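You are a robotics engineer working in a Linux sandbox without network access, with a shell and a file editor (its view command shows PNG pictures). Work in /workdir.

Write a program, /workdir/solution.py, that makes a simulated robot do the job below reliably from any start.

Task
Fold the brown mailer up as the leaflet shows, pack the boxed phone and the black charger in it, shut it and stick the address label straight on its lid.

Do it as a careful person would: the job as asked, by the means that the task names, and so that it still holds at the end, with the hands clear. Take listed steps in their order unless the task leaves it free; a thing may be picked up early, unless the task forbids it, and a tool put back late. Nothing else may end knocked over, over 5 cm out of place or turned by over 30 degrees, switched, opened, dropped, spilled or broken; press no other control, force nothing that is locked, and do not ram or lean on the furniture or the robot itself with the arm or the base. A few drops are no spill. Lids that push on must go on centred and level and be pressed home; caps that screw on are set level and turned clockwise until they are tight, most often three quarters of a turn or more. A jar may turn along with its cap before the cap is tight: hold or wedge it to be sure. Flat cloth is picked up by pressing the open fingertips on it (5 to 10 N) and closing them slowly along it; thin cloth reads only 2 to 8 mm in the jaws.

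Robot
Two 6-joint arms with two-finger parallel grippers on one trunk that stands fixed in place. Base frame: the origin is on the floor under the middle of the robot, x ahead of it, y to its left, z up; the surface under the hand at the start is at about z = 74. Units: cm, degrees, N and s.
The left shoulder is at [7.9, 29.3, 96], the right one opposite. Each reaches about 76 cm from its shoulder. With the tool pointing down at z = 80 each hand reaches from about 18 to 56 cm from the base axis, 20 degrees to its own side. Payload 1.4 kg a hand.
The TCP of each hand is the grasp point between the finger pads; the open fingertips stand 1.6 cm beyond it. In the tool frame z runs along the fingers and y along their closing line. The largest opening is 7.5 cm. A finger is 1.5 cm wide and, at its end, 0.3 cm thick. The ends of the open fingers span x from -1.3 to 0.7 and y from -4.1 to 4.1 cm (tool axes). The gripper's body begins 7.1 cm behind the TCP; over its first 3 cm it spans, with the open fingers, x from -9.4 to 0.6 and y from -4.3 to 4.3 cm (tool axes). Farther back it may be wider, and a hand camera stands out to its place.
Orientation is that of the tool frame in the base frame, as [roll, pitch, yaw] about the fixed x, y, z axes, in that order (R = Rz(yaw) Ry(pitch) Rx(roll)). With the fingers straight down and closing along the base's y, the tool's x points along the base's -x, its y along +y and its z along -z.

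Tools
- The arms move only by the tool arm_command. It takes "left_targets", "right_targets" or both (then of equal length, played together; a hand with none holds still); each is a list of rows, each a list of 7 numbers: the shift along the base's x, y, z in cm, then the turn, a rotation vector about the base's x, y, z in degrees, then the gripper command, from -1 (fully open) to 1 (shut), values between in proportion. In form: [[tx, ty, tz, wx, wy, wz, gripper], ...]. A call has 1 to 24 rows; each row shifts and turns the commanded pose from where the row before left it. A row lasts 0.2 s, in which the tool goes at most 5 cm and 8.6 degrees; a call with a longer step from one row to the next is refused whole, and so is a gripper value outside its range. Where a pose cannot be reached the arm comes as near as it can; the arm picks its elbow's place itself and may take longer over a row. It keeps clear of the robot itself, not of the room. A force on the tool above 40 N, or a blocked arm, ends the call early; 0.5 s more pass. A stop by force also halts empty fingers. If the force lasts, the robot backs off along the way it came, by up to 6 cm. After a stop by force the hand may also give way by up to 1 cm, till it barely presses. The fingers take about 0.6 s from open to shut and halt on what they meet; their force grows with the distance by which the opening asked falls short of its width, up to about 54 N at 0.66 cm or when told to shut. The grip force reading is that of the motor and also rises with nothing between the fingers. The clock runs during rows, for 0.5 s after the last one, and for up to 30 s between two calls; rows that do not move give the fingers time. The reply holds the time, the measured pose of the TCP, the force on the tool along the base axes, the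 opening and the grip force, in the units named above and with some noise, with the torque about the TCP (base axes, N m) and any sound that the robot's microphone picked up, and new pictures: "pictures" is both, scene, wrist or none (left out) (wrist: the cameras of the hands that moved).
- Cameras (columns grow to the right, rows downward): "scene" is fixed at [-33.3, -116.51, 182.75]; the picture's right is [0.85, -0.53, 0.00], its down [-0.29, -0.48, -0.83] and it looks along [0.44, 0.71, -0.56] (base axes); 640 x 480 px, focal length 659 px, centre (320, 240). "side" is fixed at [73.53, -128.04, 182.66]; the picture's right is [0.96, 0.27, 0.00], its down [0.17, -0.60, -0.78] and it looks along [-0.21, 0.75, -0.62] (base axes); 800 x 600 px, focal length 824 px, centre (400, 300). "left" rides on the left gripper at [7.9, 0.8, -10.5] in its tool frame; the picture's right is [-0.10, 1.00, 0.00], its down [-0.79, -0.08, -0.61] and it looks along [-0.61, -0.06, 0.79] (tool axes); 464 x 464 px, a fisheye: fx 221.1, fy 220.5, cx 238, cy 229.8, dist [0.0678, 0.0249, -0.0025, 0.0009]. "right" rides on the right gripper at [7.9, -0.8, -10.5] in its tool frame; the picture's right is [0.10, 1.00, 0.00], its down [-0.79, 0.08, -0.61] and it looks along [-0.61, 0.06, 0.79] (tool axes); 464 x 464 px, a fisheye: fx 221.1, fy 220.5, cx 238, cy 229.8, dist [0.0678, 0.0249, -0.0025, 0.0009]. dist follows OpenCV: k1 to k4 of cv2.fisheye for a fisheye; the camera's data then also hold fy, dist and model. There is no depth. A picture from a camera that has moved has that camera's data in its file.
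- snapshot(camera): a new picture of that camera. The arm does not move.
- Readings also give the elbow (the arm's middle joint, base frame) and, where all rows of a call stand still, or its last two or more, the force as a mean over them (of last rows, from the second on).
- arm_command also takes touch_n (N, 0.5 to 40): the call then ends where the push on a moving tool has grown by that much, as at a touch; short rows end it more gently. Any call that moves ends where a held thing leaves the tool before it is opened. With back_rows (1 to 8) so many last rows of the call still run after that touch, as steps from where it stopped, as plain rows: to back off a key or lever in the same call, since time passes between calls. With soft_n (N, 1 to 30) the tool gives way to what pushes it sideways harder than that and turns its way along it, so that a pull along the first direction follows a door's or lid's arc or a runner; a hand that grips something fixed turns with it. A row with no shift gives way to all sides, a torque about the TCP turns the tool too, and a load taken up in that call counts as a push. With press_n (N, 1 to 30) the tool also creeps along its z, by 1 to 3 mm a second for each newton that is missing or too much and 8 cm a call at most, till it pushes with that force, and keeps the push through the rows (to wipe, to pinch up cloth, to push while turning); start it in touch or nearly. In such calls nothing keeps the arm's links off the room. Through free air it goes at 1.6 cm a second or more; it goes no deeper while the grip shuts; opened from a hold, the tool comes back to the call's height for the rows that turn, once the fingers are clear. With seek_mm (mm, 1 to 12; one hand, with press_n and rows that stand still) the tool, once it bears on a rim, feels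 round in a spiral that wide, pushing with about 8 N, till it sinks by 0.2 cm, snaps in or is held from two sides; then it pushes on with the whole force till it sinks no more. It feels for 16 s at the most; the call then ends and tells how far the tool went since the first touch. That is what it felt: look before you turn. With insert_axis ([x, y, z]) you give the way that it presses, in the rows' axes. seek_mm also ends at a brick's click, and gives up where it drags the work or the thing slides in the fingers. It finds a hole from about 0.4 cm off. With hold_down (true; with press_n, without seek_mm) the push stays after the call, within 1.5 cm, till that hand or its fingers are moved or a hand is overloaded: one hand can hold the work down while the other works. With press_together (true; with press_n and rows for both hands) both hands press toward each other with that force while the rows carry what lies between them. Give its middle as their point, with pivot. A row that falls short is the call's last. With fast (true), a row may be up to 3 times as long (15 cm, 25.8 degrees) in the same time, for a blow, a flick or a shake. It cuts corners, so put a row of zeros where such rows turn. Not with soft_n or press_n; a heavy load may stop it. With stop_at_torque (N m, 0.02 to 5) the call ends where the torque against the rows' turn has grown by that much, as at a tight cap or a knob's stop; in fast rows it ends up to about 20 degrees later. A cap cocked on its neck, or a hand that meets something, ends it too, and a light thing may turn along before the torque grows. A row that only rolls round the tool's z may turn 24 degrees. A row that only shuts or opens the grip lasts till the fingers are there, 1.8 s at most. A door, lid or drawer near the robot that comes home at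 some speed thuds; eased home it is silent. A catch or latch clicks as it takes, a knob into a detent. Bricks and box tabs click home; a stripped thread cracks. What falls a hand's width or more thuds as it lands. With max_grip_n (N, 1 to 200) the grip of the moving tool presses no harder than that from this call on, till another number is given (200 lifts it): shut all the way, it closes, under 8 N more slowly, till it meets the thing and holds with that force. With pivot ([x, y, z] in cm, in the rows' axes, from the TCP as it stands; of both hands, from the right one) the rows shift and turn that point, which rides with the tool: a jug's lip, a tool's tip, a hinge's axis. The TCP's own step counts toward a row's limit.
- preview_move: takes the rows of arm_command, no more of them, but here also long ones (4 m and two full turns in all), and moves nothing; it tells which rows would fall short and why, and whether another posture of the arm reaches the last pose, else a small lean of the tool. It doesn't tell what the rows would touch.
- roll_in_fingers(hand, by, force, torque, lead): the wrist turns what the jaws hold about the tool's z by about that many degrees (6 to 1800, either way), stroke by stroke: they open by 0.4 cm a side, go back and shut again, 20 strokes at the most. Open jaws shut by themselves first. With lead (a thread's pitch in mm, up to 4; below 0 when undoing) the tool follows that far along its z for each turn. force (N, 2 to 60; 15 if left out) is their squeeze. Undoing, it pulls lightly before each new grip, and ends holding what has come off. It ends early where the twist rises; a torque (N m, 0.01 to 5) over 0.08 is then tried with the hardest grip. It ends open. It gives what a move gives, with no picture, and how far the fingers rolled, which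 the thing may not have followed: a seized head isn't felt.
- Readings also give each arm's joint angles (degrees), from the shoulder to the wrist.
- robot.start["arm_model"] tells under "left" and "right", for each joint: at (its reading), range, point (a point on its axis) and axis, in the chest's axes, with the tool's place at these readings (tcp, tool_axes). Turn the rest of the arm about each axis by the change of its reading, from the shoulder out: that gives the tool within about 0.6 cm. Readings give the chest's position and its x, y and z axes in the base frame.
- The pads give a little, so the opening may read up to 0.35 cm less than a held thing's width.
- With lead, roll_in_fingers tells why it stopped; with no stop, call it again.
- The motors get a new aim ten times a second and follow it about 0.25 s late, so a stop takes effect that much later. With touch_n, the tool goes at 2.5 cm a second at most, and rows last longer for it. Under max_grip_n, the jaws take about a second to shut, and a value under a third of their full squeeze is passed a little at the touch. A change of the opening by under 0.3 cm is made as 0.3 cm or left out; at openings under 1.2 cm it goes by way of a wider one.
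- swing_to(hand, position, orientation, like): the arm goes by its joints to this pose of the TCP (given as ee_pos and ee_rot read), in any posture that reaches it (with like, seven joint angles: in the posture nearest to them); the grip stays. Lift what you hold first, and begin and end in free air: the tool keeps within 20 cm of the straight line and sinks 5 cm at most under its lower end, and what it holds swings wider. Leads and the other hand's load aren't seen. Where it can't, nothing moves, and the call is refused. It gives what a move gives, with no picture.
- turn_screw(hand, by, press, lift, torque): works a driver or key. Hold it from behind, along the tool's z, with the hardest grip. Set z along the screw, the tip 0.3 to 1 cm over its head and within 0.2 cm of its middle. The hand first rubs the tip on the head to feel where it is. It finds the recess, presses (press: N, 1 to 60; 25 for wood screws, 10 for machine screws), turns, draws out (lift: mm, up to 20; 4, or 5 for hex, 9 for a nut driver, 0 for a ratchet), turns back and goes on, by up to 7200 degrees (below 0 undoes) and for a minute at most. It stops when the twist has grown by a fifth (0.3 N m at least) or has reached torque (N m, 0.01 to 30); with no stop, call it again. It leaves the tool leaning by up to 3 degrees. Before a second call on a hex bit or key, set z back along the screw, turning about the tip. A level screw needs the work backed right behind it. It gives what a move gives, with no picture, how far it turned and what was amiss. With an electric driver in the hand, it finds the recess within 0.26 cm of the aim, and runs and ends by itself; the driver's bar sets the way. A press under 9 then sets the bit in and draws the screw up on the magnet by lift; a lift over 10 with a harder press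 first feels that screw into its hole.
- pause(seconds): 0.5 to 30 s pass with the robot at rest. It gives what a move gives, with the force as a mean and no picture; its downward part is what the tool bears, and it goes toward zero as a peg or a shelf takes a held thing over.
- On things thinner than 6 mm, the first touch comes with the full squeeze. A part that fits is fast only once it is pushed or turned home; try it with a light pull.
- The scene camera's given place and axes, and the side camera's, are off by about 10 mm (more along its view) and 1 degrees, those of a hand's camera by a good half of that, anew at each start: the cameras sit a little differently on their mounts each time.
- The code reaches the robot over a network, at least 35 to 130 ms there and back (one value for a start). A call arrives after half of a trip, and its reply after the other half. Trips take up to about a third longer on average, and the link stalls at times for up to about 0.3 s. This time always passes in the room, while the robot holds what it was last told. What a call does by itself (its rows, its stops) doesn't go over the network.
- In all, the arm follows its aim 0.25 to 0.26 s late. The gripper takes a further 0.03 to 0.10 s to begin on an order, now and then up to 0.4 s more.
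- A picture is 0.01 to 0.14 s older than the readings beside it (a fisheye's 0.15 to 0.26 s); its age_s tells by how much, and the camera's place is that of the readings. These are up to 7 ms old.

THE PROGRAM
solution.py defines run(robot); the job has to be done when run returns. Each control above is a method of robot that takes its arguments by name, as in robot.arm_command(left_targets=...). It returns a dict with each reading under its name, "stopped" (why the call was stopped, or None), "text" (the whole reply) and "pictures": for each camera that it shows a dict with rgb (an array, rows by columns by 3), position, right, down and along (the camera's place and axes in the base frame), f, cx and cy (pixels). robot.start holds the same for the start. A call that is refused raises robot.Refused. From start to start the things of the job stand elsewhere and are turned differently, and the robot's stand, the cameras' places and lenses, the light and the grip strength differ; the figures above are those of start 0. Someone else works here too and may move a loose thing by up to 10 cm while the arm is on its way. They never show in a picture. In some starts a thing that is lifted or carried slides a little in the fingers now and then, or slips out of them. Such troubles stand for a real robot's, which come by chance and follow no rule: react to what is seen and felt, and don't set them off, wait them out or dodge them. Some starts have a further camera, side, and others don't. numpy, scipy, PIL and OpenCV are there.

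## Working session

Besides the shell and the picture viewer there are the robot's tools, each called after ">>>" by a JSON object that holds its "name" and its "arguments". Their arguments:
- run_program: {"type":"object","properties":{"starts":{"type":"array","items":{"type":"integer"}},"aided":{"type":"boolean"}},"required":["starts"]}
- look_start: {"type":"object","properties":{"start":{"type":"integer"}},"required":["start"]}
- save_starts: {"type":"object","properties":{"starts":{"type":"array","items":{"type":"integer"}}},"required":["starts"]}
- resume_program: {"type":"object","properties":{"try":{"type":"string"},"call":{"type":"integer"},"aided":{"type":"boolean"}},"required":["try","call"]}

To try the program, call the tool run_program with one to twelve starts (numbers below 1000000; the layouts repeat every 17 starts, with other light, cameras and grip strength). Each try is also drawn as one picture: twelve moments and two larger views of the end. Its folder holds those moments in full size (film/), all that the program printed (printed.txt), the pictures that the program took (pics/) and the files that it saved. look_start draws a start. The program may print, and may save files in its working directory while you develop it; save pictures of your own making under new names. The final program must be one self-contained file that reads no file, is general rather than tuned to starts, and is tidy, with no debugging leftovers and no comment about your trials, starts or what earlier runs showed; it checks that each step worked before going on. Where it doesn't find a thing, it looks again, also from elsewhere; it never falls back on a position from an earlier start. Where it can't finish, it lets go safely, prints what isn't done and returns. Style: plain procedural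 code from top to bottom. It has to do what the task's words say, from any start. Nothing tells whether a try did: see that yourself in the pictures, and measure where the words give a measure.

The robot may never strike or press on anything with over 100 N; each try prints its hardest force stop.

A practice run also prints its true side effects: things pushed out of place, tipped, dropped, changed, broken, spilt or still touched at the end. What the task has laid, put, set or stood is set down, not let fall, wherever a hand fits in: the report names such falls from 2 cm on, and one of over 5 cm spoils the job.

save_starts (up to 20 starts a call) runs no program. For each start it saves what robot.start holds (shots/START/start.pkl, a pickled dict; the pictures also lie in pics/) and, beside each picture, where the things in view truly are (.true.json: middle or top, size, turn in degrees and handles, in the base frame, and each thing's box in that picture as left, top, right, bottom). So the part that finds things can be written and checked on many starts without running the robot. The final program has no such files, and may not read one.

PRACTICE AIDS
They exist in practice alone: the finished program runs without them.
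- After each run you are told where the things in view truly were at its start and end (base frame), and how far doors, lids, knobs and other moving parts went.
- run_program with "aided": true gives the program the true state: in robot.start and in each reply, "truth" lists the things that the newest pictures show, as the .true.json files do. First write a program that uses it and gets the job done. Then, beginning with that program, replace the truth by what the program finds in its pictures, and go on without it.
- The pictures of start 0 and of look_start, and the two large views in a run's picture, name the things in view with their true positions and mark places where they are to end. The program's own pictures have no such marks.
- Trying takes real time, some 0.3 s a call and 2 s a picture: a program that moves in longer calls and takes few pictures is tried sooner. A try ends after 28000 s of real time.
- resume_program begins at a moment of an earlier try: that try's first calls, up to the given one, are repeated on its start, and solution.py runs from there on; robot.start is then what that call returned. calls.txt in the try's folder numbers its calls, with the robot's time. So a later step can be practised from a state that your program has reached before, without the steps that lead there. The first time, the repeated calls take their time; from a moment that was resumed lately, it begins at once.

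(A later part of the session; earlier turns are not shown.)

```bash
cd /workdir; cat src/p7_fold.py
```

```text
from p6_handle import *


# ---------------------------------------------------------------- folding the box
# A crease springs back to about half of the furthest that it has been bent, so what has to stay
# up by itself is first folded flat.

SIDE_U, SIDE_LEAN = -0.7, 26


def fold(name):
    return S.mailer.folds.get(name, 0)


def fold_back_ear(hand):
    """Lifts the flat ear's edge by the friction of a finger's pad, then pushes the ear over and flat."""
    def pose(out, height, tilt, force=None):
        return aim(hand, (7.8, EAR_V + out, height), lean(12, tilt), opening=5, finger=OUT, force=force)

    origin, axes = mirrored(OTHER[hand])
    reach = np.linalg.norm((origin + axes @ (8, 6, 0) - S.arm[OTHER[hand]].points[0])[:2])
    press({OTHER[hand]: ((8, 6, CARD), lean(np.clip(1.6 * (reach - 41), 15, 38), 10))}, 12)
    travel({hand: [above(pose(6.5, 0, 15), 10), above(pose(6.5, 0, 15), 3)]})
    if fold(hand + ' back ear') < 12:
        go(hand, pose(6.5, 0, 15), pose(6.5, 0, 15, (0, 0, -4)), speed=1, rest=1)
        go(hand, pose(5.07, 0, 15, (0, -2, -4)), pose(5.07, 0, 15, (0, -8, -3)), speed=1, rest=1)
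        flick = []
        for angle in (14, 28, 42, 55):
            c, s = cos_sin(angle)
            flick.append(pose(5.07 * c, 5.07 * s + 0.7, 15 - 0.4 * angle, (0, -8 * c, -5.6 * s)))
        go(hand, *flick, speed=4.9, turn=8.5)
        go(hand, pose(7, 5, 25), pose(6.3, 1, 25))
    way = [pose(6.3, 0.3, 25), pose(4.2, 0.5, 25), pose(3.3, 1.2, 25, (0, -2, 0))]
    for angle in range(40, 161, 20):
        c, s = cos_sin(angle)
        way.append(pose(3.6 * c, 3.6 * s + CARD, 25 - 0.06 * angle, (0, -1.5 * s, 1.5 * c)))
    go(hand, *way, pose(-3.6, 0.6, 15, (0, 0, -8)), speed=1.5, rest=1)
    go(hand, pose(-3.6, 0.9, 15), pose(-1, 6, 15), pose(2, 9, 15))


def back_ear_stands(hand):
    name = hand + ' back ear'
    return 72 < look([{name: 90}], {name: (0, 120)})[name] < 115


def back_ear_pose(hand, angle, tilt, opening=0., push=0.):
    """Jaws round the standing back ear, when the back wall is at this angle."""
    c, s = cos_sin(angle)
    point = (DEPTH + 3.3 * c - 2.9 * s, EAR_V, CARD / 2 + 3.3 * s + 2.9 * c)
    return aim(hand, point, lean(tilt, 0), opening=opening, force=-UP * push)


def take_back_ear(hand, angle, tilt):
    travel({hand: [above(back_ear_pose(hand, angle, tilt + 8, 4.5), 7)]})
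    go(hand, back_ear_pose(hand, angle, tilt, 4.5), rest=1)
    grip(hand, 0, max_grip_n=200)
    if read_opening(hand) < 0.08:
        raise Trouble(f'the {hand} back ear is not in the fingers')


def slide_blank(hand):
    """Takes the blank by a standing ear and slides it to its place."""
    park(OTHER[hand])
    take_back_ear(hand, fold('back'), 14)
    way = []
    for pose in slide_way(S.mailer, S.place):
        S.mailer = moved(pose, **S.mailer.folds)
        way.append(back_ear_pose(hand, fold('back'), 14, push=0.5))
    go(hand, *way, speed=1.5, turn=3, rest=2)
    let_go(hand)


def out_of_place(distance, angle):
    return np.linalg.norm(S.mailer.origin - S.place.origin) > distance or abs(heading(S.mailer.axes)) > angle


def blank_in_place():
    look()
    return not out_of_place(2, 5)


def keep_in_place():
    if out_of_place(3.5, 9):
        slide_blank('right')
        look()


def turn_back_wall(hand, angles, upright, push=3.):
    """Turns the back wall by the ear in the jaws; the fingers point straight down at the angle `upright`."""
    go(hand, *[back_ear_pose(hand, angle, angle - upright, push=push) for angle in angles], rest=2)


def crease_back_wall():
    """Bends the back wall for good, so that the lid's weight can tip the front of the blank up."""
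    keep_in_place()
    start = fold('back')
    take_back_ear('right', start, 1)
    turn_back_wall('right', np.linspace(start, start + 54 - fold('base'), 9), start - 1)
    turn_back_wall('right', start + vec(45, 36, 27, 19), start - 1, 1)
    let_go('right')


def back_wall_creased():
    folds = look([{'base': 0, 'back': 19}], {'base': (0, 32), 'back': (0, 32)})
    return folds['base'] + folds['back'] > 12


def push_front_wall(end):
    """The left hand's near finger pushes the front wall round its crease, as hard as that takes."""
    def pose(angle, force=None):
        c, s = cos_sin(angle)
        point = (-DEPTH - 4.6 * c - 0.3 * s, 3.5, 0.45 + 4.6 * s - 0.3 * c)
        return aim('left', point, lean(24 * ramp(angle, 178, 30), 28), OUT, OPEN - 1.5 * ramp(angle, 60, 110), FRONT, force)

    angle, push = -99, 2.
    for _ in range(24):
        u, _, z = fingertip('left', FRONT)
        before, angle = angle, np.degrees(np.arctan2(z - 0.45, -DEPTH - u)) + 4
        if angle > end - 4 or push == 12 and angle < before + 1:
            break
        push = np.clip(push + 0.2 * (14 - angle + before), 2, 12)
        c, s = cos_sin(angle)
        go('left', pose(min(angle + 14, end), (push * s, 0, push * c)), speed=1.2)
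    if end > 150:
        go('left', pose(178, (0, 0, -11)), speed=1, rest=1)
    go('left', *[pose(back) for back in np.arange(min(angle, 170), 0.57 * end - 30, -15)], speed=2)
    go('left', shifted(S.command['left'], S.mailer.axes[:, 0] * -1.5 - S.command['left'][1][:, 2] * 4))


def lift_front_wall():
    """Pressing the creased back wall down tips the front up. A finger goes under the front wall and
    keeps it up while the base is pressed down again."""
    def under(distance, depth, tilt, push=0.):
        c, s = cos_sin(tipped)
        point = (DEPTH - distance * c - depth * s, 3.5, max(distance * s - depth * c, 0.6))
        return aim('left', point, lean(tilt, 28), OUT, OPEN, FRONT, vec(push, 0, push))

    def on_base(angle, push=0.):
        c, s = cos_sin(angle)
        return aim('right', (DEPTH - 7.6 * c, 0.5, CARD + 7.6 * s), lean(5, 28), force=-UP * push)

    keep_in_place()
    tipped = fold('base') + fold('back')
    press({'right': ((8.5, 0.5, CARD), lean(8, 24))}, 4)
    travel({'left': [above(under(18.6, 1.8, 7), 9), under(18.6, 1.8, 7)]})
    go('left', under(16.5, 2.4, 18), under(14.3, 2.6, 28), speed=1, rest=1)
    rise('right', height=7)
    travel({'right': [above(on_base(tipped), 5), above(on_base(tipped), 1.5)]})
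    for share, push, backing in ((0.8, 1, 0), (0.5, 4, 1.5), (0.2, 7, 3), (0, 13, 4)):
        move({'right': [on_base(tipped * share, push)], 'left': [under(14.3, 2.6, 28, backing)]}, speed=0.6)
    push_front_wall(95)


def front_wall_lifted():
    return look([{'front': 40}], {'front': (0, 70)})['front'] > 24


def fold_front_wall():
    keep_in_place()
    press({'right': ((2.8, 0.5, CARD), lean(5, 28))}, 14)
    c, s = cos_sin(fold('front'))
    outside = aim('left', (-DEPTH - 6.5 * c - 1.8, 3.5, 4.6 * s - 0.8), lean(12, 28), OUT, OPEN, FRONT)
    travel({'left': [above(outside, 9), outside]})
    push_front_wall(170)


def front_wall_stands():
    ears = {hand + ' front ear': (-50, 10) for hand in HANDS}
    folds = look([{'front': 88, **dict.fromkeys(ears, -35)}, {'front': 40}], {'front': (0, 110), **ears})
    return 80 < folds['front'] < 110


def fold_front_ear(hand):
    """Turns the ear of the standing front wall inward in the jaws, then pinches it flat on the wall."""
    def gripped(angle, opening, jaws=None, radius=3.9):
        (c, s), (jaw_c, jaw_s) = cos_sin(angle), cos_sin(angle if jaws is None else jaws)
        point = vec(-DEPTH, EAR_V, CARD / 2) + wall @ (radius * s, radius * c, 3.4)
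        return aim(hand, point, wall @ -UP, wall @ (-jaw_s, -jaw_c, 0), opening, (-jaw_c, jaw_s, 0))

    def swept(angle, opening, push=0.):
        c, s = cos_sin(angle)
        point = (-DEPTH + 3.3 * s - 0.9 * max(c, 0) - 0.2 * min(c, 0), EAR_V + 3.3 * c + 1.8 * s * s, 3.4)
        return aim(hand, point, lean(0, 22), OUT, opening, BACK, vec(c, -s, 0) * push)

    keep_in_place()
    wall = rot_y(fold('front') - 90)
    press({OTHER[hand]: ((-0.5, 13, CARD), lean(12, 8))}, 12)
    if fold(hand + ' front ear') < 62:
        closing = [gripped(angle, opening, 35, 3.6) for angle, opening in zip(
            (-62, -45, -30, -15, 0, 8, 15, 25, 35), (OPEN, 7, 6, 5, 4, 3, 2, 1, 0.5))]
        clear = shifted(closing[0], closing[0][1][:, 0] * 1.8)
        travel({hand: [above(clear, 9), above(clear, 4)]})
        go(hand, clear, speed=1.5)
        go(hand, *closing, speed=1, rest=1, max_grip_n=25)
        go(hand, gripped(35, 0), rest=3)
        go(hand, *[gripped(angle, 0) for angle in range(50, 151, 10)], rest=1)
        go(hand, *[gripped(angle, 0) for angle in range(140, 89, -10)])
        go(hand, gripped(90, 3), gripped(90, 3), above(gripped(90, 3), 6), max_grip_n=200)
    go(hand, above(swept(60, 7), 7), swept(60, 7))
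    closing = zip((80, 100, 120, 135, 150, 165), (7, 7, 6, 4.5, 3, 2))
    go(hand, *[swept(angle, opening, 1) for angle, opening in closing], speed=0.8, rest=1)
    go(hand, aim(hand, (0.15 - DEPTH, 6.2, 3.4), lean(0, 22), OUT), speed=0.5, rest=4, max_grip_n=200)
    go(hand, *[swept(angle, opening) for angle, opening in ((165, 2), (140, 4), (120, 6), (90, 7))], speed=1)
    go(hand, above(swept(80, 7), 7), speed=2)


def front_ear_stands(hand):
    name = hand + ' front ear'
    return look([{name: 92}], {name: (-50, 110)})[name] > 80


def hold_back_wall_up():
    """Leaves the left hand holding the back wall upright by its ear. The right wrist starts the turn,
    and while both hands hold, they slide the box to where its sides have room."""
    if holds('left'):
        return
    start = fold('back')
    take_back_ear('right', start, -2)
    turn_back_wall('right', np.linspace(start, 50, 9), start + 2)
    take_back_ear('left', 50, 2)
    S.mailer = moved(S.side_place, **{**S.mailer.folds, 'base': 0, 'back': 50})
    move({'right': [back_ear_pose('right', 50, 48 - start, push=2)], 'left': [back_ear_pose('left', 50, 2, push=2)]},
         speed=1.2, turn=3, rest=1)
    let_go('right')
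    turn_back_wall('left', np.linspace(50, 88, 7), 48)
    S.holder = 'left'
    look([{'back': 88}], {'back': (70, 100)})


def square_front_wall():
    """Pushes the front wall in till its ears stand on the base, so that the sides' rims fit over them."""
    def pose(gap):
        return aim('right', (-DEPTH - gap, 5, 5), lean(-6, 28), OUT)

    travel({'right': [above(pose(4), 7), pose(4)]})
    go('right', pose(1.5), pose(-0.1), speed=0.8, rest=1)
    go('right', pose(3), above(pose(3), 6), speed=1.5)


def astride(hand, z, opening, v=9.5, push=0.):
    """Jaws round a side wall, clear of both the front wall and the lid."""
    return aim(hand, (SIDE_U, v, z), lean(SIDE_LEAN, 0), opening=opening, force=-UP * push)


def hold_wall(hand):
    if not holds(hand):
        travel({hand: [above(astride(hand, 3.6, 4), 7)]})
        go(hand, astride(hand, 3.6, 4), rest=1)
        grip(hand, 0, max_grip_n=200)
    go(hand, astride(hand, 3.6, 0, push=4), speed=1, rest=1)
    S.holder = hand


def side_pose(hand, v, z, tilt, opening, force=None):
    """The inner fingertip on a point over the middle of a side, the fingers leaning inward."""
    return aim(hand, (SIDE_U, v, z), lean(SIDE_LEAN / cos_sin(tilt)[0] ** 0.8, tilt), FRONT, opening, IN, force)


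def raise_side(hand, rock):
    """The other hand rocks the box so that the fingertips get under the side, which they then push up
    while the box is borne down again."""
    def pose(angle, radius, tilt, opening):
        c, s = cos_sin(angle)
        return side_pose(hand, WIDTH + radius * c, radius * s, tilt, opening, vec(0, -s, c))

    holder = OTHER[hand]
    origin, axes = mirrored(holder)
    v, z = vec(*cos_sin(rock - 2)) * (23.42 + WIDTH) - (WIDTH, 1.9)
    rise(hand)
    travel({hand: [side_pose(hand, v + 2.5, 16, 35, 0)]})
    level, height = bearing_on(holder, origin + axes @ (2, -WIDTH, 0), -UP * 4), fingertip(holder)[2]
    go(holder, turned(S.command[holder], origin + axes[:, 1] * WIDTH, axes[:, 0] * rock * SIDE[hand]), turn=4, rest=1)
    if fingertip(holder)[2] < height - 0.8:
        S.holder = None
        raise Trouble('the box slipped in the fingers')
    travel({hand: [side_pose(hand, v + 2.5, z, 35, 0)]})
    go(hand, side_pose(hand, v - 1.5, z, 35, 0), speed=1.2, rest=1)
    move({hand: [pose(angle, 11.3, 40, 0) for angle in np.linspace(5 + 2 * rock, 48, 4)], holder: [level]},
         speed=1.2, turn=4, rest=1)
    go(hand, pose(58, 11.3, 48, 3.5), pose(74, 10.9, 52, 6), speed=1.2)


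def roll_side(hand):
    """Rolls the side's outer half in over the ears while the outer finger backs the wall. The inner finger
    first draws the narrow rim over, then rides up so that the tabs clear the base."""
    def pose(angle, radius, tilt, push, pull=0.):
        c, s = cos_sin(angle)
        v, z = 9.5 + radius * c + 0.45 * s, 6.65 + radius * s - 0.45 * c
        return side_pose(hand, v, z, tilt, min(7, (10.2 - v) / cos_sin(tilt)[0] + 5 * ramp(angle, 150, 100)),
                         vec(0, -s, c) * push + vec(0, c, s) * pull)

    S.heard = ''
    go(hand, pose(100, 4.3, 55, 2), pose(120, 4, 55, 3), pose(135, 3.8, 52, 3), pose(150, 3.8, 46, 3),
       pose(165, 4, 40, 3), pose(180, 4.5, 32, 3, 1), speed=1.2, rest=1)
    if np.linalg.norm(S.reading[hand + '_contact_force']) > 11:
        raise Trouble(f'the {hand} side does not roll over')
    go(hand, pose(195, 5.2, 22, 2, 1), pose(210, 5.7, 12, 1.5), pose(225, 5.7, 5, 1, -1), pose(240, 5.6, 0, 0, -2),
       speed=0.8, rest=1, max_grip_n=200)


def clicked():
    return S.heard.count('click') > 1


def lock_side(hand):
    """Pinches the rolled wall flat, takes it anew with a lighter grip and pushes down: the inner finger
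    drags the tabs into their slots."""
    for squeeze in (20, 26, 16, 20, 32):
        if read_opening(hand) > 1.15:
            go(hand, astride(hand, 1.3, 2.8, 8.7), astride(hand, 1.4, 1.9, 9.1), astride(hand, 1.7, 0),
               speed=0.2, rest=4, max_grip_n=200)
        if read_opening(hand) < 0.5:
            raise Trouble(f'the {hand} side is not in the fingers')
        if read_opening(hand) < 1.15 and not clicked():
            go(hand, astride(hand, 1.9, 1.3), rest=2)
            go(hand, astride(hand, 1.9, 0), rest=5, max_grip_n=squeeze)
            for push in (12, 19, 24, 28):
                if not clicked() and fingertip(hand)[2] > 0.8:
                    go(hand, astride(hand, 1.7, 0, push=push), speed=1, rest=1)
            go(hand, astride(hand, 1.7, 0), speed=1.5, rest=1)
        if clicked():
            break


def fold_side(hand):
    if hand == 'right':
        hold_back_wall_up()
        square_front_wall()
    else:
        hold_wall('right')
    if fold(hand + ' wall') > 75 and fold(hand + ' liner') > 85:
        travel({hand: [above(astride(hand, 3.6, 4), 7)]})
        go(hand, astride(hand, 3.6, 4), rest=1)
    else:
        raise_side(hand, {'right': 9, 'left': 20}[hand])
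        roll_side(hand)
    lock_side(hand)
    let_go(hand)


def side_locked(hand):
    """A side whose tabs are not in their slots springs back."""
    wall, rim, liner = (f'{hand} {part}' for part in ('wall', 'rim', 'liner'))
    locked = {wall: 90, rim: 82, liner: 98, 'front': 88, 'back': 88, hand + ' front ear': 90, hand + ' back ear': 90}
    outcomes = [locked, {wall: 50, rim: 45, liner: 60}, {wall: 40, rim: 4, liner: 4}]
    if look(outcomes, {wall: (0, 95)})[wall] < 75 or not clicked():
        return False
    S.mailer = moved(S.mailer, **locked)
    S.locked |= {name for name in locked if hand in name}
    let_go(OTHER[hand])
    return True
```

```bash
cd /workdir; cat src/p1_math.py src/p2_arm.py src/p5_survey.py
```

```text
import re
from functools import partial
from itertools import product
from types import SimpleNamespace

import cv2
import numpy as np

HANDS = ('left', 'right')
SIDE = {'left': 1, 'right': -1}
OTHER = {'left': 'right', 'right': 'left'}
TABLE = 74.0
UP = np.array([0., 0., 1.])

S = SimpleNamespace()


# ---------------------------------------------------------------- rotations

def vec(*values):
    return np.array(values, float)


def unit(v):
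    return v / (np.linalg.norm(v, axis=-1, keepdims=True) + 1e-12)


def cos_sin(degrees):
    return np.cos(np.radians(degrees)), np.sin(np.radians(degrees))


def rot(w):
    """The matrix of a rotation vector in degrees."""
    return cv2.Rodrigues(np.radians(np.asarray(w, float)))[0]


def rotvec(R):
    return np.degrees(cv2.Rodrigues(np.ascontiguousarray(R))[0].ravel())


def rot_x(a):
    return rot((a, 0, 0))


def rot_y(a):
    return rot((0, a, 0))


def rot_z(a):
    return rot((0, 0, a))


def heading(R):
    return float(np.degrees(np.arctan2(R[1, 0], R[0, 0])))


def wrapped(angle, period=360):
    return (angle + period / 2) % period - period / 2


def tool_axes(along, camera_side):
    """The tool's frame from the way its fingers point and the side its camera is on."""
    z = unit(vec(*along))
    x = unit(vec(*camera_side) - z * (z @ camera_side))
    return np.array([x, np.cross(z, x), z]).T


class Trouble(Exception):
    """A step did not go as planned."""
from p1_math import *


# ---------------------------------------------------------------- the arms

JOINTS = [0, 1, 3, 4, 5, 6]
STIFFNESS = vec(72, 70, 80, 12, 10.5, 10.5)  # N m per radian
TIP = 1.6
OPEN = 7.5
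STAND = vec(15.1, 86)  # the front and the top of the robot's stand
GRIPPER = np.array([(x, side * y, z, radius) for side in (1, -1) for x, y, z, radius in (
    (0.3, 4.1, -0.4, 1.7), (9.1, 0, -12.5, 1.9), (-7.6, 3.3, -7, 4.1), (-0.5, 5.1, -6, 2.5), (-3.4, 0, -13.4, 3.5),
    (-2.8, 0, -17.9, 4), (-8, 0, -11.8, 2.4))])  # the balls that the robot keeps off itself, in the tool's frame


def set_up(robot):
    start = robot.start
    S.robot, S.reading, S.heard, S.holder, S.carried, S.locked = robot, start, '', None, None, set()
    S.arm, S.error, S.command, S.things, S.astray = {}, {}, {}, {}, dict.fromkeys(HANDS, False)
    for hand in HANDS:
        model, chest = start['arm_model'][hand], vec(*start['chest position'])
        u, _, vt = np.linalg.svd(np.array(model['tool_axes']).T)
        S.arm[hand] = SimpleNamespace(
            zero=np.array(model['at'])[JOINTS], limits=(np.array(model['range'])[JOINTS] + (1, -1)).T,
            points=np.array(model['point'])[JOINTS] + chest, axes=unit(np.array(model['axis'])[JOINTS]),
            tcp=chest + model['tcp'], R=u @ vt)
        S.error[hand] = np.zeros(15)  # joint offsets, shift of the shoulder, shift and turn of the camera
        S.command[hand] = (*read_pose(hand), read_opening(hand))


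def read_pose(hand):
    roll, pitch, yaw = S.reading[hand + '_ee_rot']
    return vec(*S.reading[hand + '_ee_pos']), rot_z(yaw) @ rot_y(pitch) @ rot_x(roll)


def read_joints(hand):
    return np.array(S.reading[hand + '_joint angles'], float)[JOINTS]


def read_opening(hand):
    return float(np.clip(S.reading[hand + '_gripper_width'], 0, OPEN))


def forward(hand, q):
    """TCP, tool frame, joint places and joint axes at these joint angles."""
    arm = S.arm[hand]
    R, t, points, axes = np.eye(3), np.zeros(3), [], []
    for point, axis, angle in zip(arm.points, arm.axes, q - arm.zero):
        points.append(R @ point + t)
        axes.append(R @ axis)
        R = R @ rot(axis * angle)
        t = points[-1] - R @ point
    return R @ arm.tcp + t, R @ arm.R, np.array(points), np.array(axes)


def inverse(hand, point, R, lever):
    """The joint readings that truly put the end of a lever in the tool's frame on a point. Where the
    joints cannot give the frame R as well, the tool leans. Also returns the misses in cm and degrees."""
    arm, offset, point = S.arm[hand], S.error[hand][:6], point - S.error[hand][6:9]
    q = arm.zero.copy()
    for weight in [15] * 20 + [3] * 15 + [1.5] * 10:
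        tcp, frame, points, axes = forward(hand, q + offset)
        end, twist = tcp + frame @ lever, rotvec(R @ frame.T)
        miss = np.r_[point - end, weight * np.radians(twist)]
        if np.linalg.norm(miss) < 0.01:
            break
        J = np.r_[np.cross(axes, end - points).T, weight * axes.T]
        J[:, np.where(J.T @ miss > 0, q >= arm.limits[1], q <= arm.limits[0])] = 0
        step = np.degrees(np.linalg.solve(J.T @ J + 0.3 * np.eye(6), J.T @ miss))
        q = np.clip(q + step * 25 / max(25, abs(step).max()), *arm.limits)
    return q, np.linalg.norm(miss[:3]), np.linalg.norm(twist)


def corrected(hand, q, p, R, error):
    """Where the tool truly is when it is read at (p, R)."""
    read, true = forward(hand, q), forward(hand, q + error[:6])
    return p + true[0] - read[0] + error[6:9], true[1] @ read[1].T @ R


def true_pose(hand):
    return corrected(hand, read_joints(hand), *read_pose(hand), S.error[hand])


def wound_up(hand, q, point, force):
    """The joint angles to ask for so that the soft arm stands at q and pushes on a point with a force."""
    _, _, points, axes = forward(hand, q + S.error[hand][:6])
    torque = np.cross(axes, point - points) @ force / 100
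    return np.clip(q + np.degrees(torque / STIFFNESS), *S.arm[hand].limits)


def goal(hand, point, R, opening=0., finger=0., force=None, give=22):
    """The command that puts a fingertip (finger = 1 or -1 along the tool's y, 0 for between the two)
    on a point, pushing with `force`. The tool leans by up to `give` degrees if it must."""
    q, miss, lean = inverse(hand, point, R, vec(0, finger * opening / 2, TIP))
    if miss > 0.5 or lean > give:
        raise Trouble(f'the {hand} hand cannot reach {np.round(point)}')
    return *forward(hand, q if force is None else wound_up(hand, q, point, force))[:2], opening


def bearing_on(hand, point, force):
    """The hand's command, changed so that what it holds pushes on a point with that much more force."""
    q, (p, R, opening) = read_joints(hand), S.command[hand]
    now, then = forward(hand, q), forward(hand, wound_up(hand, q, point, force))
    return p + then[0] - now[0], then[1] @ now[1].T @ R, opening


def shifted(command, shift, opening=None):
    return command[0] + shift, command[1], command[2] if opening is None else opening


def turned(command, pivot, turn):
    return pivot + rot(turn) @ (command[0] - pivot), rot(turn) @ command[1], command[2]


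def stand_gap(command):
    """How far the gripper keeps from the robot's own stand."""
    centres = command[0] + GRIPPER[:, :3] @ command[1].T
    beyond = centres[:, ::2] - STAND
    return (np.linalg.norm(np.maximum(beyond, 0), axis=1) + np.minimum(beyond.max(1), 0) - GRIPPER[:, 3]).min()


def off_the_stand(command):
    for _ in range(20):
        if stand_gap(command) < 0.6:
            command = turned(command, command[0] + command[1][:, 2] * TIP, (0, 2, 0))
    return command


def toward(start, end, distance, angle):
    """The command that leaves `start` for `end` by at most so many cm and degrees."""
    shift, twist = end[0] - start[0], rotvec(end[1] @ start[1].T)
    shift = unit(shift) * min(distance, np.linalg.norm(shift))
    twist = unit(twist) * min(angle, np.linalg.norm(twist))
    return start[0] + shift, rot(twist) @ start[1], end[2]


def apart(a, b):
    return vec(np.linalg.norm(b[0] - a[0]), np.linalg.norm(rotvec(b[1] @ a[1].T)))


def rows_along(start, way, speed, turn):
    """Commands at most `speed` cm and `turn` degrees apart that lead through a list of commands."""
    rows = []
    for a, b in zip([start] + way, way):
        count = max(1, int(np.ceil(max(apart(a, b) / (speed, turn)))))
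        rows += [off_the_stand(toward(a, b, *apart(a, b) * k / count)) for k in range(1, count + 1)]
    return rows


def play(ways, options):
    """Sends one call's rows, keeps track of the commanded poses and returns how many rows ran."""
    sent, targets = {hand: [S.command[hand]] for hand in ways}, {}
    for hand, rows in sent.items():
        for wanted in ways[hand]:
            rows.append(toward(rows[-1], wanted, 4.95, 8.55))
        targets[hand + '_targets'] = [
            [*map(float, b[0] - a[0]), *map(float, rotvec(b[1] @ a[1].T)), float(1 - 2 * b[2] / OPEN)]
            for a, b in zip(rows, rows[1:])]
    S.reading = S.robot.arm_command(**targets, **options)
    S.heard += S.reading.get('heard') or ''
    stopped = S.reading['stopped']
    short = {key.split()[0]: text for key, text in S.reading.items() if 'out of reach' in key}
    ended = re.search(r'row (\d+)', stopped or ''.join(short.values()))
    for hand, rows in sent.items():
        ran = min(int(ended[1]), len(rows) - 1) if ended else len(rows) - 1
        lack = re.search(r'short by ([\d.]+) cm and ([\d.]+)', short.get(hand, ''))
        S.command[hand] = toward(rows[ran], rows[ran - 1], float(lack[1]), float(lack[2]))[:2] + rows[ran][2:] if lack else rows[ran]
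        S.astray[hand] |= hand in short
    for hand in HANDS if stopped else ():
        S.command[hand], S.astray[hand] = (*read_pose(hand), S.command[hand][2]), True
    if stopped and 'left the tool' not in stopped:
        raise Trouble(stopped)
    return ran


def move(ways, speed=3., turn=8., rest=0, **options):
    """Leads each hand through its list of commands; `rest` rows at the end stand still."""
    ways = {hand: rows_along(S.command[hand], way, speed, turn) for hand, way in ways.items()}
    count = max(map(len, ways.values())) + rest
    ways = {hand: way + way[-1:] * (count - len(way)) for hand, way in ways.items()}
    done = 0
    while done < count:
        done += play({hand: way[done:done + 24] for hand, way in ways.items()}, options)
    for hand, way in ways.items():
        if S.astray[hand] and not S.reading['stopped'] and apart(S.command[hand], way[-1])[0] > 3:
            raise Trouble(f'the {hand} hand did not get to its place')


def travel(ways, **options):
    """A quick move that ends in free air, where what the hand sags is made up for from then on."""
    move(ways, speed=4.8, turn=8.2, rest=2, **options)
    for hand in ways:
        command, reading = S.command[hand], (*read_pose(hand), S.command[hand][2])
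        lag = apart(command, reading)
        if lag[0] > 3 and not S.astray[hand]:
            raise Trouble(f'the {hand} hand is held up')
        S.command[hand] = toward(command, reading, *lag * (1 if S.astray[hand] else 0.3))
        S.astray[hand] = False


def go(hand, *way, **options):
    move({hand: list(way)}, **options)


def grip(hand, opening, **options):
    go(hand, shifted(S.command[hand], 0, opening), rest=3, **options)
from p4_calib import *


# ---------------------------------------------------------------- poses
# Poses are written for the left hand in the mailer's frame and mirrored for the right hand.

FRONT, BACK, OUT, IN = (-1, 0, 0), (1, 0, 0), (0, 1, 0), (0, -1, 0)
ROOM = lying(0, 0, 0)


def lean(forward=0., inward=0.):
    """The way the fingers point when they lean from straight down."""
    return vec(np.tan(np.radians(forward)), -np.tan(np.radians(inward)), -1)


def mirrored(hand, frame=None):
    frame = frame or S.mailer
    return vec(*frame.origin[:2], TABLE), rot_z(heading(frame.axes)) * (1, SIDE[hand], 1)


def aim(hand, point, along, camera=FRONT, opening=0., finger=None, force=None, frame=None):
    """The command that puts a fingertip, the one toward `finger` if given, on a point."""
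    origin, axes = mirrored(hand, frame)
    R = tool_axes(axes @ along, axes @ camera)
    sign = 0 if finger is None else np.sign(R[:, 1] @ axes @ finger)
    return goal(hand, origin + axes @ point, R, opening, sign, None if force is None else axes @ force)


def fingertip(hand, finger=None):
    origin, axes = mirrored(hand)
    p, R = true_pose(hand)
    sign = 0 if finger is None else np.sign(R[:, 1] @ axes @ finger)
    return (p + R @ vec(0, sign * read_opening(hand) / 2, TIP) - origin) @ axes


def above(command, height):
    return shifted(command, UP * height)


def rise(*hands, height=14.):
    """Eases off whatever the hands push on and takes the fingertips straight up to a height."""
    here = {hand: (*read_pose(hand), S.command[hand][2]) for hand in hands}
    move({hand: [pose, above(pose, max(height - fingertip(hand)[2], 0))] for hand, pose in here.items()})


def holds(hand):
    return S.holder == hand and read_opening(hand) > 0.08


def let_go(hand):
    """Eases off, opens the jaws if there is card in them and draws them back."""
    go(hand, (*read_pose(hand), S.command[hand][2]), speed=1.5)
    if 0.08 < read_opening(hand) < 4:
        grip(hand, 4)
    go(hand, shifted(S.command[hand], UP * 2 - S.command[hand][1][:, 2] * 7))
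    S.holder = None if S.holder == hand else S.holder


def press(spots, newtons):
    """Each hand comes down with shut jaws on its spot (point, way of the fingers) and stays pressing."""
    ways = {hand: [aim(hand, *spot, force=-UP * push) for push in (0, min(4, newtons), newtons)]
            for hand, spot in spots.items()}
    travel({hand: [above(way[0], 12), above(way[0], 3)] for hand, way in ways.items()})
    move(ways, speed=0.8, rest=1)


# ---------------------------------------------------------------- the survey

OUTLOOKS = (((34, 17, 23), lean(8, 6)), ((42, 31, 24), lean(22, 0)), ((36, 31, 20), lean(12, 0)))
POSTURES = (((44, 12, 14), lean(15, 10), FRONT), ((46, 10, 12), lean(35, 0), FRONT),
            ((30, 10, 12), lean(-10, 15), FRONT), ((35, 14, 12), lean(0, 0), (-0.5, -0.8, 0)),
            ((33, 15, 14), lean(0, 20), (-0.6, 0.8, 0)), ((38, 6, 11), lean(20, 28), OUT),
            ((36, 14, 13), lean(10, 50), OUT), ((28, 6, 10), lean(15, 28), OUT))


def park(*hands):
    travel({hand: [aim(hand, *OUTLOOKS[-1], frame=ROOM)] for hand in hands})


def survey():
    """Calibrates both arms and maps the bench."""
    S.mailer, S.sightings, S.places = lying(36, 0, 0), [], []
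    pictures = {hand: [] for hand in HANDS}
    for opening in (OPEN, 0):
        travel({hand: [aim(hand, *OUTLOOKS[0], opening=opening, frame=ROOM)] * 3 for hand in HANDS})
        for hand in HANDS:
            pictures[hand].append(photograph(hand))
    S.mount = {hand: fit_mount(pictures[hand]) for hand in HANDS}
    views = []
    for hand in HANDS:
        S.error[hand][9:] = S.mount[hand][0]
    for outlook in OUTLOOKS:
        travel({hand: [aim(hand, *outlook, frame=ROOM)] for hand in HANDS})
        for hand in HANDS:
            views.append(photograph(hand))
            sight_blank(views[-1])
    for hand in HANDS:
        for posture in POSTURES:
            travel({hand: [aim(hand, *posture, frame=ROOM)]})
            sight_blank(photograph(hand))
        park(hand)
    if min(sum(sighting.hand == hand for sighting in S.sightings) for hand in HANDS) < 3:
        raise Trouble('the flat mailer was not found')
    for view in views:
        view.position, view.axes = camera_pose(view, S.error[view.hand])
    S.things = {name: max((find(name, view) for view in views), key=lambda thing: thing.score) for name in SIZE}
    S.wood = np.max([from_above(view, abs(view.tones[..., 1]) < 0.25, 0, 1.) for view in views], 0) > 0.5
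    S.mat = np.max([from_above(view, view.tones[..., 2] < -0.45, 0, 1.) for view in views], 0) > 0.5


def things_found():
    return bool(S.things)
```

```bash
cd /workdir; cat src/p6_handle.py src/p8_pack.py
```

```text
from p5_survey import *


# ---------------------------------------------------------------- looking at the mailer

LOOKOUT = ((-3, 17, 19), lean(8, 6))
POSE_SLACK = vec(1.5, 1.5, 0.1, 0.3, 0.3, 5)


def moved(mailer, shift=(0, 0), turn=0., **folds):
    new = lying(*mailer.origin[:2] + shift, heading(mailer.axes) + turn)
    new.folds = {**mailer.folds, **folds}
    return new


def fold_score(views, mailer):
    score = 0
    for view in views:
        panel, points, halves, _ = placed_edges(mailer.origin, mailer.axes, mailer.folds, view.position)
        _, offsets, strength, weight = edge_marks(view, points, halves, 4)
        score += weight @ (support(offsets, strength, 1.5) - CHANCE)
    return score


def locate(views, guesses, unsure):
    """The mailer's pose and folds in these views; the folds named in `unsure` are sought over a range."""
    def fit(guess, reach):
        bent = {name: 6 for name in NAMES if name in unsure or abs(guess.folds.get(name, 0)) > 3 and name not in S.locked}
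        return fit_mailer(views, guess, POSE_SLACK, VIEW_SLACK, bent, reach)

    def refold(best, cameras):
        for name, (low, high) in unsure.items():
            tries = [SimpleNamespace(**{**vars(best), 'folds': {**best.folds, name: angle}})
                     for angle in np.arange(low, high + 1, 4.)]
            best = max(tries + [best], key=lambda guess: fold_score(cameras, guess))
        return fit(best, 8)

    found = []
    for span, turns in ((1.5, (0,)), (4.5, (-8, 0, 8)), (10.5, (-12, 0, 12))):
        offsets = np.arange(-span, span + 1, 3)
        for guess in guesses:
            starts = [guess] + [moved(guess, (x, y), turn) for x in offsets for y in offsets for turn in turns]
            found.append(refold(*max((fit(start, 16) for start in starts), key=lambda result: result[0].score))[0])
        best = max(found, key=lambda result: result.score)
        if best.match > 0.55:
            break
    return best


def look(outcomes=(), unsure=None):
    """Takes the free hands to their lookouts and finds the mailer anew. Each of the outcomes gives folds
    that may have changed. With its back wall creased, the blank rests on that or on its base."""
    guesses = [moved(S.mailer, **folds) for folds in (*outcomes, {})]
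    for guess in list(guesses):
        base, back = guess.folds.get('base', 0), guess.folds.get('back', 0)
        if back > 60 and not S.locked and not holds('left'):
            base, back = 43, 0
        if 8 < base + back < 60:
            guesses += [moved(guess, base=tipped, back=base + back - tipped)
                        for tipped in np.linspace(0, base + back, 2 + int(base + back) // 20) if abs(tipped - guess.folds.get('base', 0)) > 4]
    hands = [hand for hand in HANDS if not holds(hand)]
    square = lying(np.clip(S.mailer.origin[0], 32, 41), S.mailer.origin[1], 0)
    rise(*hands)
    for shift in (0, (-3, 3, 3), (3, 2, 2)):
        travel({hand: [aim(hand, vec(*LOOKOUT[0]) + shift, LOOKOUT[1], frame=square)] for hand in hands})
        S.views = [photograph(hand) for hand in hands]
        found = locate(S.views, guesses, unsure or {})
        if found.match > 0.45:
            S.mailer = found
            return found.folds
    raise Trouble('the mailer was not found')


# ---------------------------------------------------------------- the phone and the charger

def spot(name, hand):
    """Looks for a loose thing from above its last place, and from either side of that if need be."""
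    x, y, _ = S.things[name].origin
    x = np.clip(x - 4, 30, 48)
    for aside in (0, 12, -12):
        point = (x, np.clip(SIDE[hand] * y + aside, 8, 40), 20)
        travel({hand: [aim(hand, point, lean(max(10, x - 26), 0), frame=ROOM)]})
        thing = find(name, photograph(hand))
        if thing.score > 0.45:
            S.things[name] = thing
            return thing
    raise Trouble(f'the {name} was not found')


def grasp_pose(thing, grasp, opening, give=10):
    """The right hand's fingertips on the table on both sides of a thing."""
    turn, tilt, along = grasp
    axes = rot_z(heading(thing.axes) + turn)
    point = vec(*thing.origin[:2], TABLE + 0.25 + 0.7 * cos_sin(tilt)[1]) + axes[:, 0] * along
    return goal('right', point, axes @ tool_axes(lean(tilt, 0), FRONT), opening, give=give)


def find_grasp(name, tilts, alongs=(0,)):
    """(turn, tilt, shift along the thing) of the most upright grasp that the right arm can take."""
    thing = S.things[name]
    for along in alongs:
        for tilt in tilts:
            for turn in sorted((0, 180), key=lambda turn: abs(wrapped(heading(thing.axes) + turn - 20))):
                try:
                    pose = grasp_pose(thing, (turn, tilt, along), OPEN, give=1)
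                    grasp_pose(thing, (turn, tilt - 4, along), OPEN, give=1)
                except Trouble:
                    continue
                if stand_gap(pose) > 1:
                    return turn, tilt, along
    return None


def holding(name):
    return abs(read_opening('right') - SIZE[name][1]) < 0.7


def pick(name, tilts, alongs=(0,)):
    """Grips the phone or the charger across its width and lifts it a little; returns the grasp."""
    thing = spot(name, 'right')
    for _ in range(4):
        grasp = find_grasp(name, tilts, alongs)
        if grasp is None:
            raise Trouble(f'the {name} lies out of reach')
        pose = grasp_pose(thing, grasp, OPEN)
        travel({'right': [shifted(pose, -pose[1][:, 2] * 4 + UP * 7)]})
        seen = find(name, photograph('right'))
        S.things[name] = seen if seen.score > 0.4 else spot(name, 'right')
        change = np.linalg.norm(S.things[name].origin - thing.origin)
        twist = wrapped(heading(S.things[name].axes) - heading(thing.axes), 180)
        thing = S.things[name] = lying(*S.things[name].origin[:2], heading(thing.axes) + twist)
        if change < 1.5 and abs(twist) < 8 and seen.score > 0.4:
            break
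    pose = grasp_pose(thing, grasp, OPEN)
    travel({'right': [above(pose, 4)]})
    go('right', pose, speed=1.5, rest=1)
    grip('right', 0, max_grip_n=200)
    S.carried = name, thing, grasp
    go('right', shifted(pose, UP * 3, 0), speed=1.5)
    if not holding(name):
        raise Trouble(f'the {name} is not in the fingers')
    return grasp


def carry(*poses, height=4.):
    """Takes the right hand's load over poses on the bench, just high enough to clear what lies there."""
    go('right', above(S.command['right'], max(height - fingertip('right')[2], 0)), speed=1.5, rest=2)
    sag = S.command['right'][0][2] - read_pose('right')[0][2]
    go('right', *[above(pose, height + sag) for pose in poses], rest=1)


def put_down(name, place, grasp, height=4.):
    pose = grasp_pose(place, grasp, 0)
    carry(pose, height=height)
    go('right', above(pose, 3), rest=1)
    if not holding(name):
        raise Trouble(f'the {name} slipped from the fingers')
    go('right', pose, speed=1., rest=2)
    S.things[name], S.carried = place, None
    grip('right', OPEN)
    rise('right')


def area(thing, size, margin):
    local = (table_grid(0, 1.) - thing.origin) @ thing.axes
    return (abs(local[..., :2]) < size[:2] / 2 + margin).all(-1)


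def best_cell(blocked, stencil, cost):
    """The (x, y) at which a stencil covers the least that is blocked, for the least cost."""
    covered = cv2.filter2D(blocked.astype(np.float32), -1, stencil.astype(np.float32))
    grid = table_grid(0, 1.)
    return grid[np.unravel_index((covered + cost(grid[..., 0], grid[..., 1])).argmin(), covered.shape)][:2]


def set_aside(name):
    """Lays the phone or the charger where it is easy to take and clear of the work."""
    other, = {'phone', 'charger'} - {name}
    blocked = (S.zone | area(S.things[other], SIZE[other], 2.5) | ~(S.free | S.mat)) + 0.03 * S.mat
    stencil = (abs(np.stack(np.mgrid[-9:10, -9:10], -1)) <= SIZE[name][:2] / 2 + 1.5).all(-1)
    _, tilt, along = pick(name, (12, 6, 18, 0, 24, -6, 30, -12, 36, 42, 48), (0, -SIZE[name][0] / 5))
    x, y = best_cell(blocked, stencil, lambda x, y: 0.01 * np.hypot(x - 44, y + 30) + np.max(
        [x - 48 - 0.4 * min(tilt, 12), 34 - x, abs(y + 32) - 14, 0 * x], 0) ** 2)
    put_down(name, lying(x, y, 0), (0, tilt, along))


# ---------------------------------------------------------------- making room

def blank_area(mailer, margin):
    inside = panel_at((table_grid(0, 1.) - mailer.origin) @ mailer.axes) >= 0
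    return cv2.dilate(inside.astype(np.uint8), disc(margin)) > 0


def slide_way(start, end):
    """Poses that lead the blank to its place, keeping away from what stands left of and behind it."""
    poses = np.array([[*start.origin[:2], heading(start.axes)], [*end.origin[:2], heading(end.axes)]])
    corner = vec(*poses[:, :2].min(0), poses[1, 2])
    return [lying(*pose) for pose in np.r_[np.linspace(poses[0], corner, 5), np.linspace(corner, poses[1], 3)[1:]]]


def beside_ear(hand):
    """The patch of the bench over which a hand works on its back ear."""
    return moved(S.mailer, (S.mailer.axes @ (8, 16 * SIDE[hand], 0))[:2])


def ear_trouble(hand):
    """How ill a back ear lies for its arm: too far, too near or by the feeder. The right one is preferred."""
    place = beside_ear(hand).origin[:2]
    reach, room = (np.linalg.norm(place - point[:2]) for point in (S.arm[hand].points[0], S.things['label'].origin))
    return max(reach - 48, 0) + max(32 - place[0], 0) + 3 * max(18 - room, 0) + SIDE[hand]


def plan_room():
    """Chooses where to fold, near the best reach of both arms: one place for the flat blank and one
    for the box once its lid is up."""
    S.free = cv2.morphologyEx(S.wood.astype(np.uint8), cv2.MORPH_OPEN, disc(2)) > 0
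    for name in ('phone', 'charger'):
        S.free |= area(S.things[name], SIZE[name], 3.5) & ~S.mat
    S.free &= ~area(S.things['label'], SIZE['label'], 0.5)
    cells = np.stack(np.mgrid[-32:33, -32:33], -1)
    u, v = cells[..., 0], cells[..., 1]
    S.side_place = lying(*best_cell(~S.free, (abs(u) < 8) & (abs(v - 1) < 26), lambda x, y: (
        0.3 * (x - 38) ** 2 + 0.02 * y ** 2 + 9 * np.maximum(np.maximum(abs(x - 39) - 3, abs(y + 4) - 7), 0))), 0)
    blank = cv2.dilate((panel_at(cells) >= 0).astype(np.uint8), disc(1)) * (u > -9) * (u < 28)
    S.place = lying(*best_cell(~S.free, blank | ((abs(u - 10) < 7) & (v > 0) & (v < 22)), lambda x, y: (
        0.05 * (x - 37) ** 2 + 0.05 * (y - S.side_place.origin[1]) ** 2
        + 9 * np.maximum(np.maximum(abs(x - 37.5) - 4.5, abs(y + 4) - 7), 0))), 0)
    S.first = min(HANDS, key=ear_trouble)
    S.zone = blank_area(S.place, 3) | area(S.side_place, vec(14, 54), 0) | area(beside_ear(S.first), vec(10, 8), 0)
    for pose in slide_way(S.mailer, S.place):
        S.zone |= blank_area(pose, 2)


def in_the_way(name):
    return (area(S.things[name], SIZE[name], 0.5) & S.zone).any() or not find_grasp(name, PACKING_TILTS)


PACKING_TILTS = (10, 16, 22)
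from p7_fold import *


# ---------------------------------------------------------------- packing

def pack(name):
    """Carries the thing low and wide round the lid's wing and lays it in the box, the charger on the phone.
    The hand leans away from the upright lid."""
    def pose(u, v, height, opening=0., forward=10.):
        return aim('right', (u, v, height + 0.93), lean(forward, tilt), OUT, opening)

    width = SIZE[name][1]
    floor = CARD + width * 0.08 + (SIZE['phone'][2] if name == 'charger' else 0)
    park('left')
    grasp = pick(name, PACKING_TILTS)
    tilt, outward = grasp[1], -S.mailer.axes[:, 1] * max(26 - fingertip('right')[1], 0)
    carry(shifted(grasp_pose(S.things[name], grasp, 0), outward), pose(-1, 26, 0, forward=0))
    S.things[name] = lying(*true_pose('right')[0][:2], 90)
    if holding(name):
        go('right', pose(-1.5, 21, 10), pose(-0.5, 0, 10), rest=1)
    if not holding(name):
        raise Trouble(f'the {name} slipped from the fingers')
    go('right', pose(0.3, 0, 6.5), pose(0.9, 0, floor + 0.8), pose(0.9, 0, floor), speed=1.2, rest=2)
    S.carried = None
    grip('right', width + 0.6)
    go('right', pose(0.2, 0, 7, width + 0.6), pose(-1.5, 0, 11, width + 0.6), speed=2)


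def packed(name):
    """Looks inside the box for a patch of the phone's white or of the charger's black."""
    def patch_inside(view):
        light, brown, _ = view.tones.transpose(2, 0, 1)
        black = ramp(light, -0.35, -0.55) * ramp(brown, -0.2, -0.35) * ramp(brown, -1.4, -1.2)
        shade = patches(view)[1] if name == 'phone' else black
        return cv2.blur(sample(shade * view.open, project(view, inside)), (12, 12))[6:-6, 6:-6].max()

    look()
    u, v = np.mgrid[-5:5:0.25, -8.5:8.5:0.25]
    inside = S.mailer.origin + np.dstack([u, v, np.full_like(u, 2.5)]) @ S.mailer.axes.T
    return max(map(patch_inside, S.views)) > 0.55


# ---------------------------------------------------------------- shutting the lid

def lid_tilt():
    return fold('back') + fold('lid') - 90


def on_lid(lid, along, off=0., v=0.):
    return vec(DEPTH, v, HEIGHT + CARD / 2) + rot_y(-lid) @ (off, 0, along)


def on_flap(lid, flap, along, off=0., v=0.):
    return on_lid(lid, LID_LENGTH, 0, v) + rot_y(-lid - flap) @ (off, 0, along)


def flap_pose(hand, lid, flap, opening=0., push=0., v=4.8):
    """Jaws round the flap, from over its free edge."""
    return aim(hand, on_flap(lid, flap, 2.8, 0, v), rot_y(-lid - flap) @ lean(0, 30), OUT, opening,
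               force=rot_y(-lid) @ -UP * push)


def take_flap(hand):
    lid, flap = lid_tilt(), fold('flap')
    travel({hand: [flap_pose(hand, lid, flap + 5, 5, v=v) for v in (22, 4.8)]})
    grip(hand, 0, max_grip_n=200)
    if read_opening(hand) < 0.08:
        raise Trouble('the flap is not in the fingers')
    go(hand, flap_pose(hand, lid, flap + 5, push=4), speed=1, rest=1)


def fold_wing(hand):
    """The near finger sweeps the wing round, and the jaws pinch it flat on the lid."""
    def pose(angle, opening, push=0., radius=3.7, gap=0.7):
        c, s = cos_sin(angle)
        point = on_lid(lid, 5.85, 0.2 - radius * s + gap * c, WING_V + radius * c + gap * s)
        return aim(hand, point, lean(0, 58), OUT, opening, FRONT, vec(-c, -s, 0) * push)

    lid, start = lid_tilt(), max(fold(hand + ' wing'), 0)
    take_flap(OTHER[hand])
    sweep = [(angle, np.interp(angle, (0, 20, 60, 80, 100, 120, 165), (2, 3, 6.5, 7, 7, 6, 2)),
              np.interp(angle, (0, 20, 100, 120, 165), (0, 1.5, 3, 3, 0))) for angle in np.linspace(start, 165, 11)]
    outside = pose(*sweep[0][:2], radius=8, gap=2.5)
    travel({hand: [above(outside, 6), outside, pose(*sweep[0][:2], gap=2.5)]})
    go(hand, *[pose(*step) for step in sweep], speed=0.9, rest=1, max_grip_n=200)
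    go(hand, aim(hand, on_lid(lid, 5.85, v=5), lean(0, 58), OUT), speed=0.5, rest=4)
    go(hand, pose(165, 2), pose(140, 4.5), pose(120, 6.5), pose(90, OPEN), pose(70, OPEN), pose(60, OPEN, radius=8), speed=1.5)
    let_go(OTHER[hand])


def wing_stands(hand):
    name = hand + ' wing'
    return look([{name: 92}], {name: (0, 110), 'lid': (-10, 20)})[name] > 88


def straddle(lid, flap, tilt, along=4.2, gap=0.15, slack=0.):
    """The near fingertip on the flap and the far one, but for some slack, on the back of the lid."""
    span = (along * cos_sin(min(180 - flap, 90))[1] + CARD) / cos_sin(lid - tilt)[0]
    return aim('right', on_flap(lid, flap, along, gap), lean(tilt, 22), OUT, min(span + slack, OPEN), FRONT)


def follow(hand, way):
    """Leads the fingertips through the poses one by one, making up for what they have lagged so far."""
    lead = 0
    for pose in way:
        go(hand, shifted(pose, lead), speed=1, rest=1)
        p, R = read_pose(hand)
        lead = np.clip(lead + 0.7 * (pose[0] - p + (pose[1] - R)[:, 2] * TIP), -2, 2)


def fold_flap():
    """Turns the flap in the jaws, no further than needed: its spring is what will keep the lid shut."""
    lid, flap = lid_tilt(), fold('flap')
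    take_flap('right')
    for angles, push in ((np.linspace((lid, flap), (-10, 94), 11), 4), (np.linspace((-10, 94), (-2, 50), 6), 2)):
        go('right', *[flap_pose('right', *pair, push=push) for pair in angles[1:]], rest=1)
    let_go('right')


def flap_folded():
    return look([{'flap': 45}], {'flap': (0, 80), 'lid': (-10, 20)})['flap'] > 30


def tuck_flap():
    """The jaws straddle the flap's crease and squeeze the flap in while they bring the lid down.
    The far finger then holds the lid while the flap is let out against the front wall."""
    def holding_lid(angle, opening):
        return aim('right', on_lid(angle, 6, 0.3), lean(15, 22), OUT, opening, BACK)

    lid, flap = lid_tilt(), fold('flap')
    ready = straddle(lid, flap, 12 + 0.25 * lid, gap=1.5, slack=2.5)
    travel({'right': [shifted(ready, vec(-3, -6, 1)), ready]})
    lid = np.clip(lid, 5, 42)
    way = [straddle(lid, angle, 8 + 0.25 * lid, slack=2.5 * ramp(angle, 115, 80)) for angle in (70, 90, 106)]
    way += [straddle(angle, 117, 8 + 0.25 * angle) for angle in np.linspace(lid, 42, 2 + int(42 - lid) // 10)[1:]]
    way += [straddle(48, 124, 21), straddle(55, 126, 25), straddle(63, 126, 28, 3.8), straddle(71, 118, 28, 3.1)]
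    follow('right', way + [holding_lid(77, 5.5), holding_lid(82, 7)])
    go('right', holding_lid(70, 7), holding_lid(45, 7), speed=1)


def flap_tucked():
    folds = look([{'lid': 70, 'flap': 104}, {'lid': 38, 'flap': 58}], {'lid': (20, 92), 'flap': (40, 112)})
    return folds['lid'] > 58 and folds['flap'] + folds['lid'] > 158


def shut_lid():
    def pose(lid, push=0.):
        return aim('right', on_lid(lid, 8.5, 0.3), lean(15, 22), OUT, force=-UP * push)

    lid = lid_tilt()
    travel({'right': [above(pose(lid - 15), 6), pose(lid - 15)]})
    go('right', pose(lid), pose((lid + 90) / 2, 2), pose(90, 4), pose(90, 9), speed=0.7, rest=2)
    go('right', pose(90), pose(70), speed=0.7)


def lid_shut():
    look([{'lid': 91, 'flap': 88}], {'lid': (60, 96)})
    return lid_tilt() > 84
```

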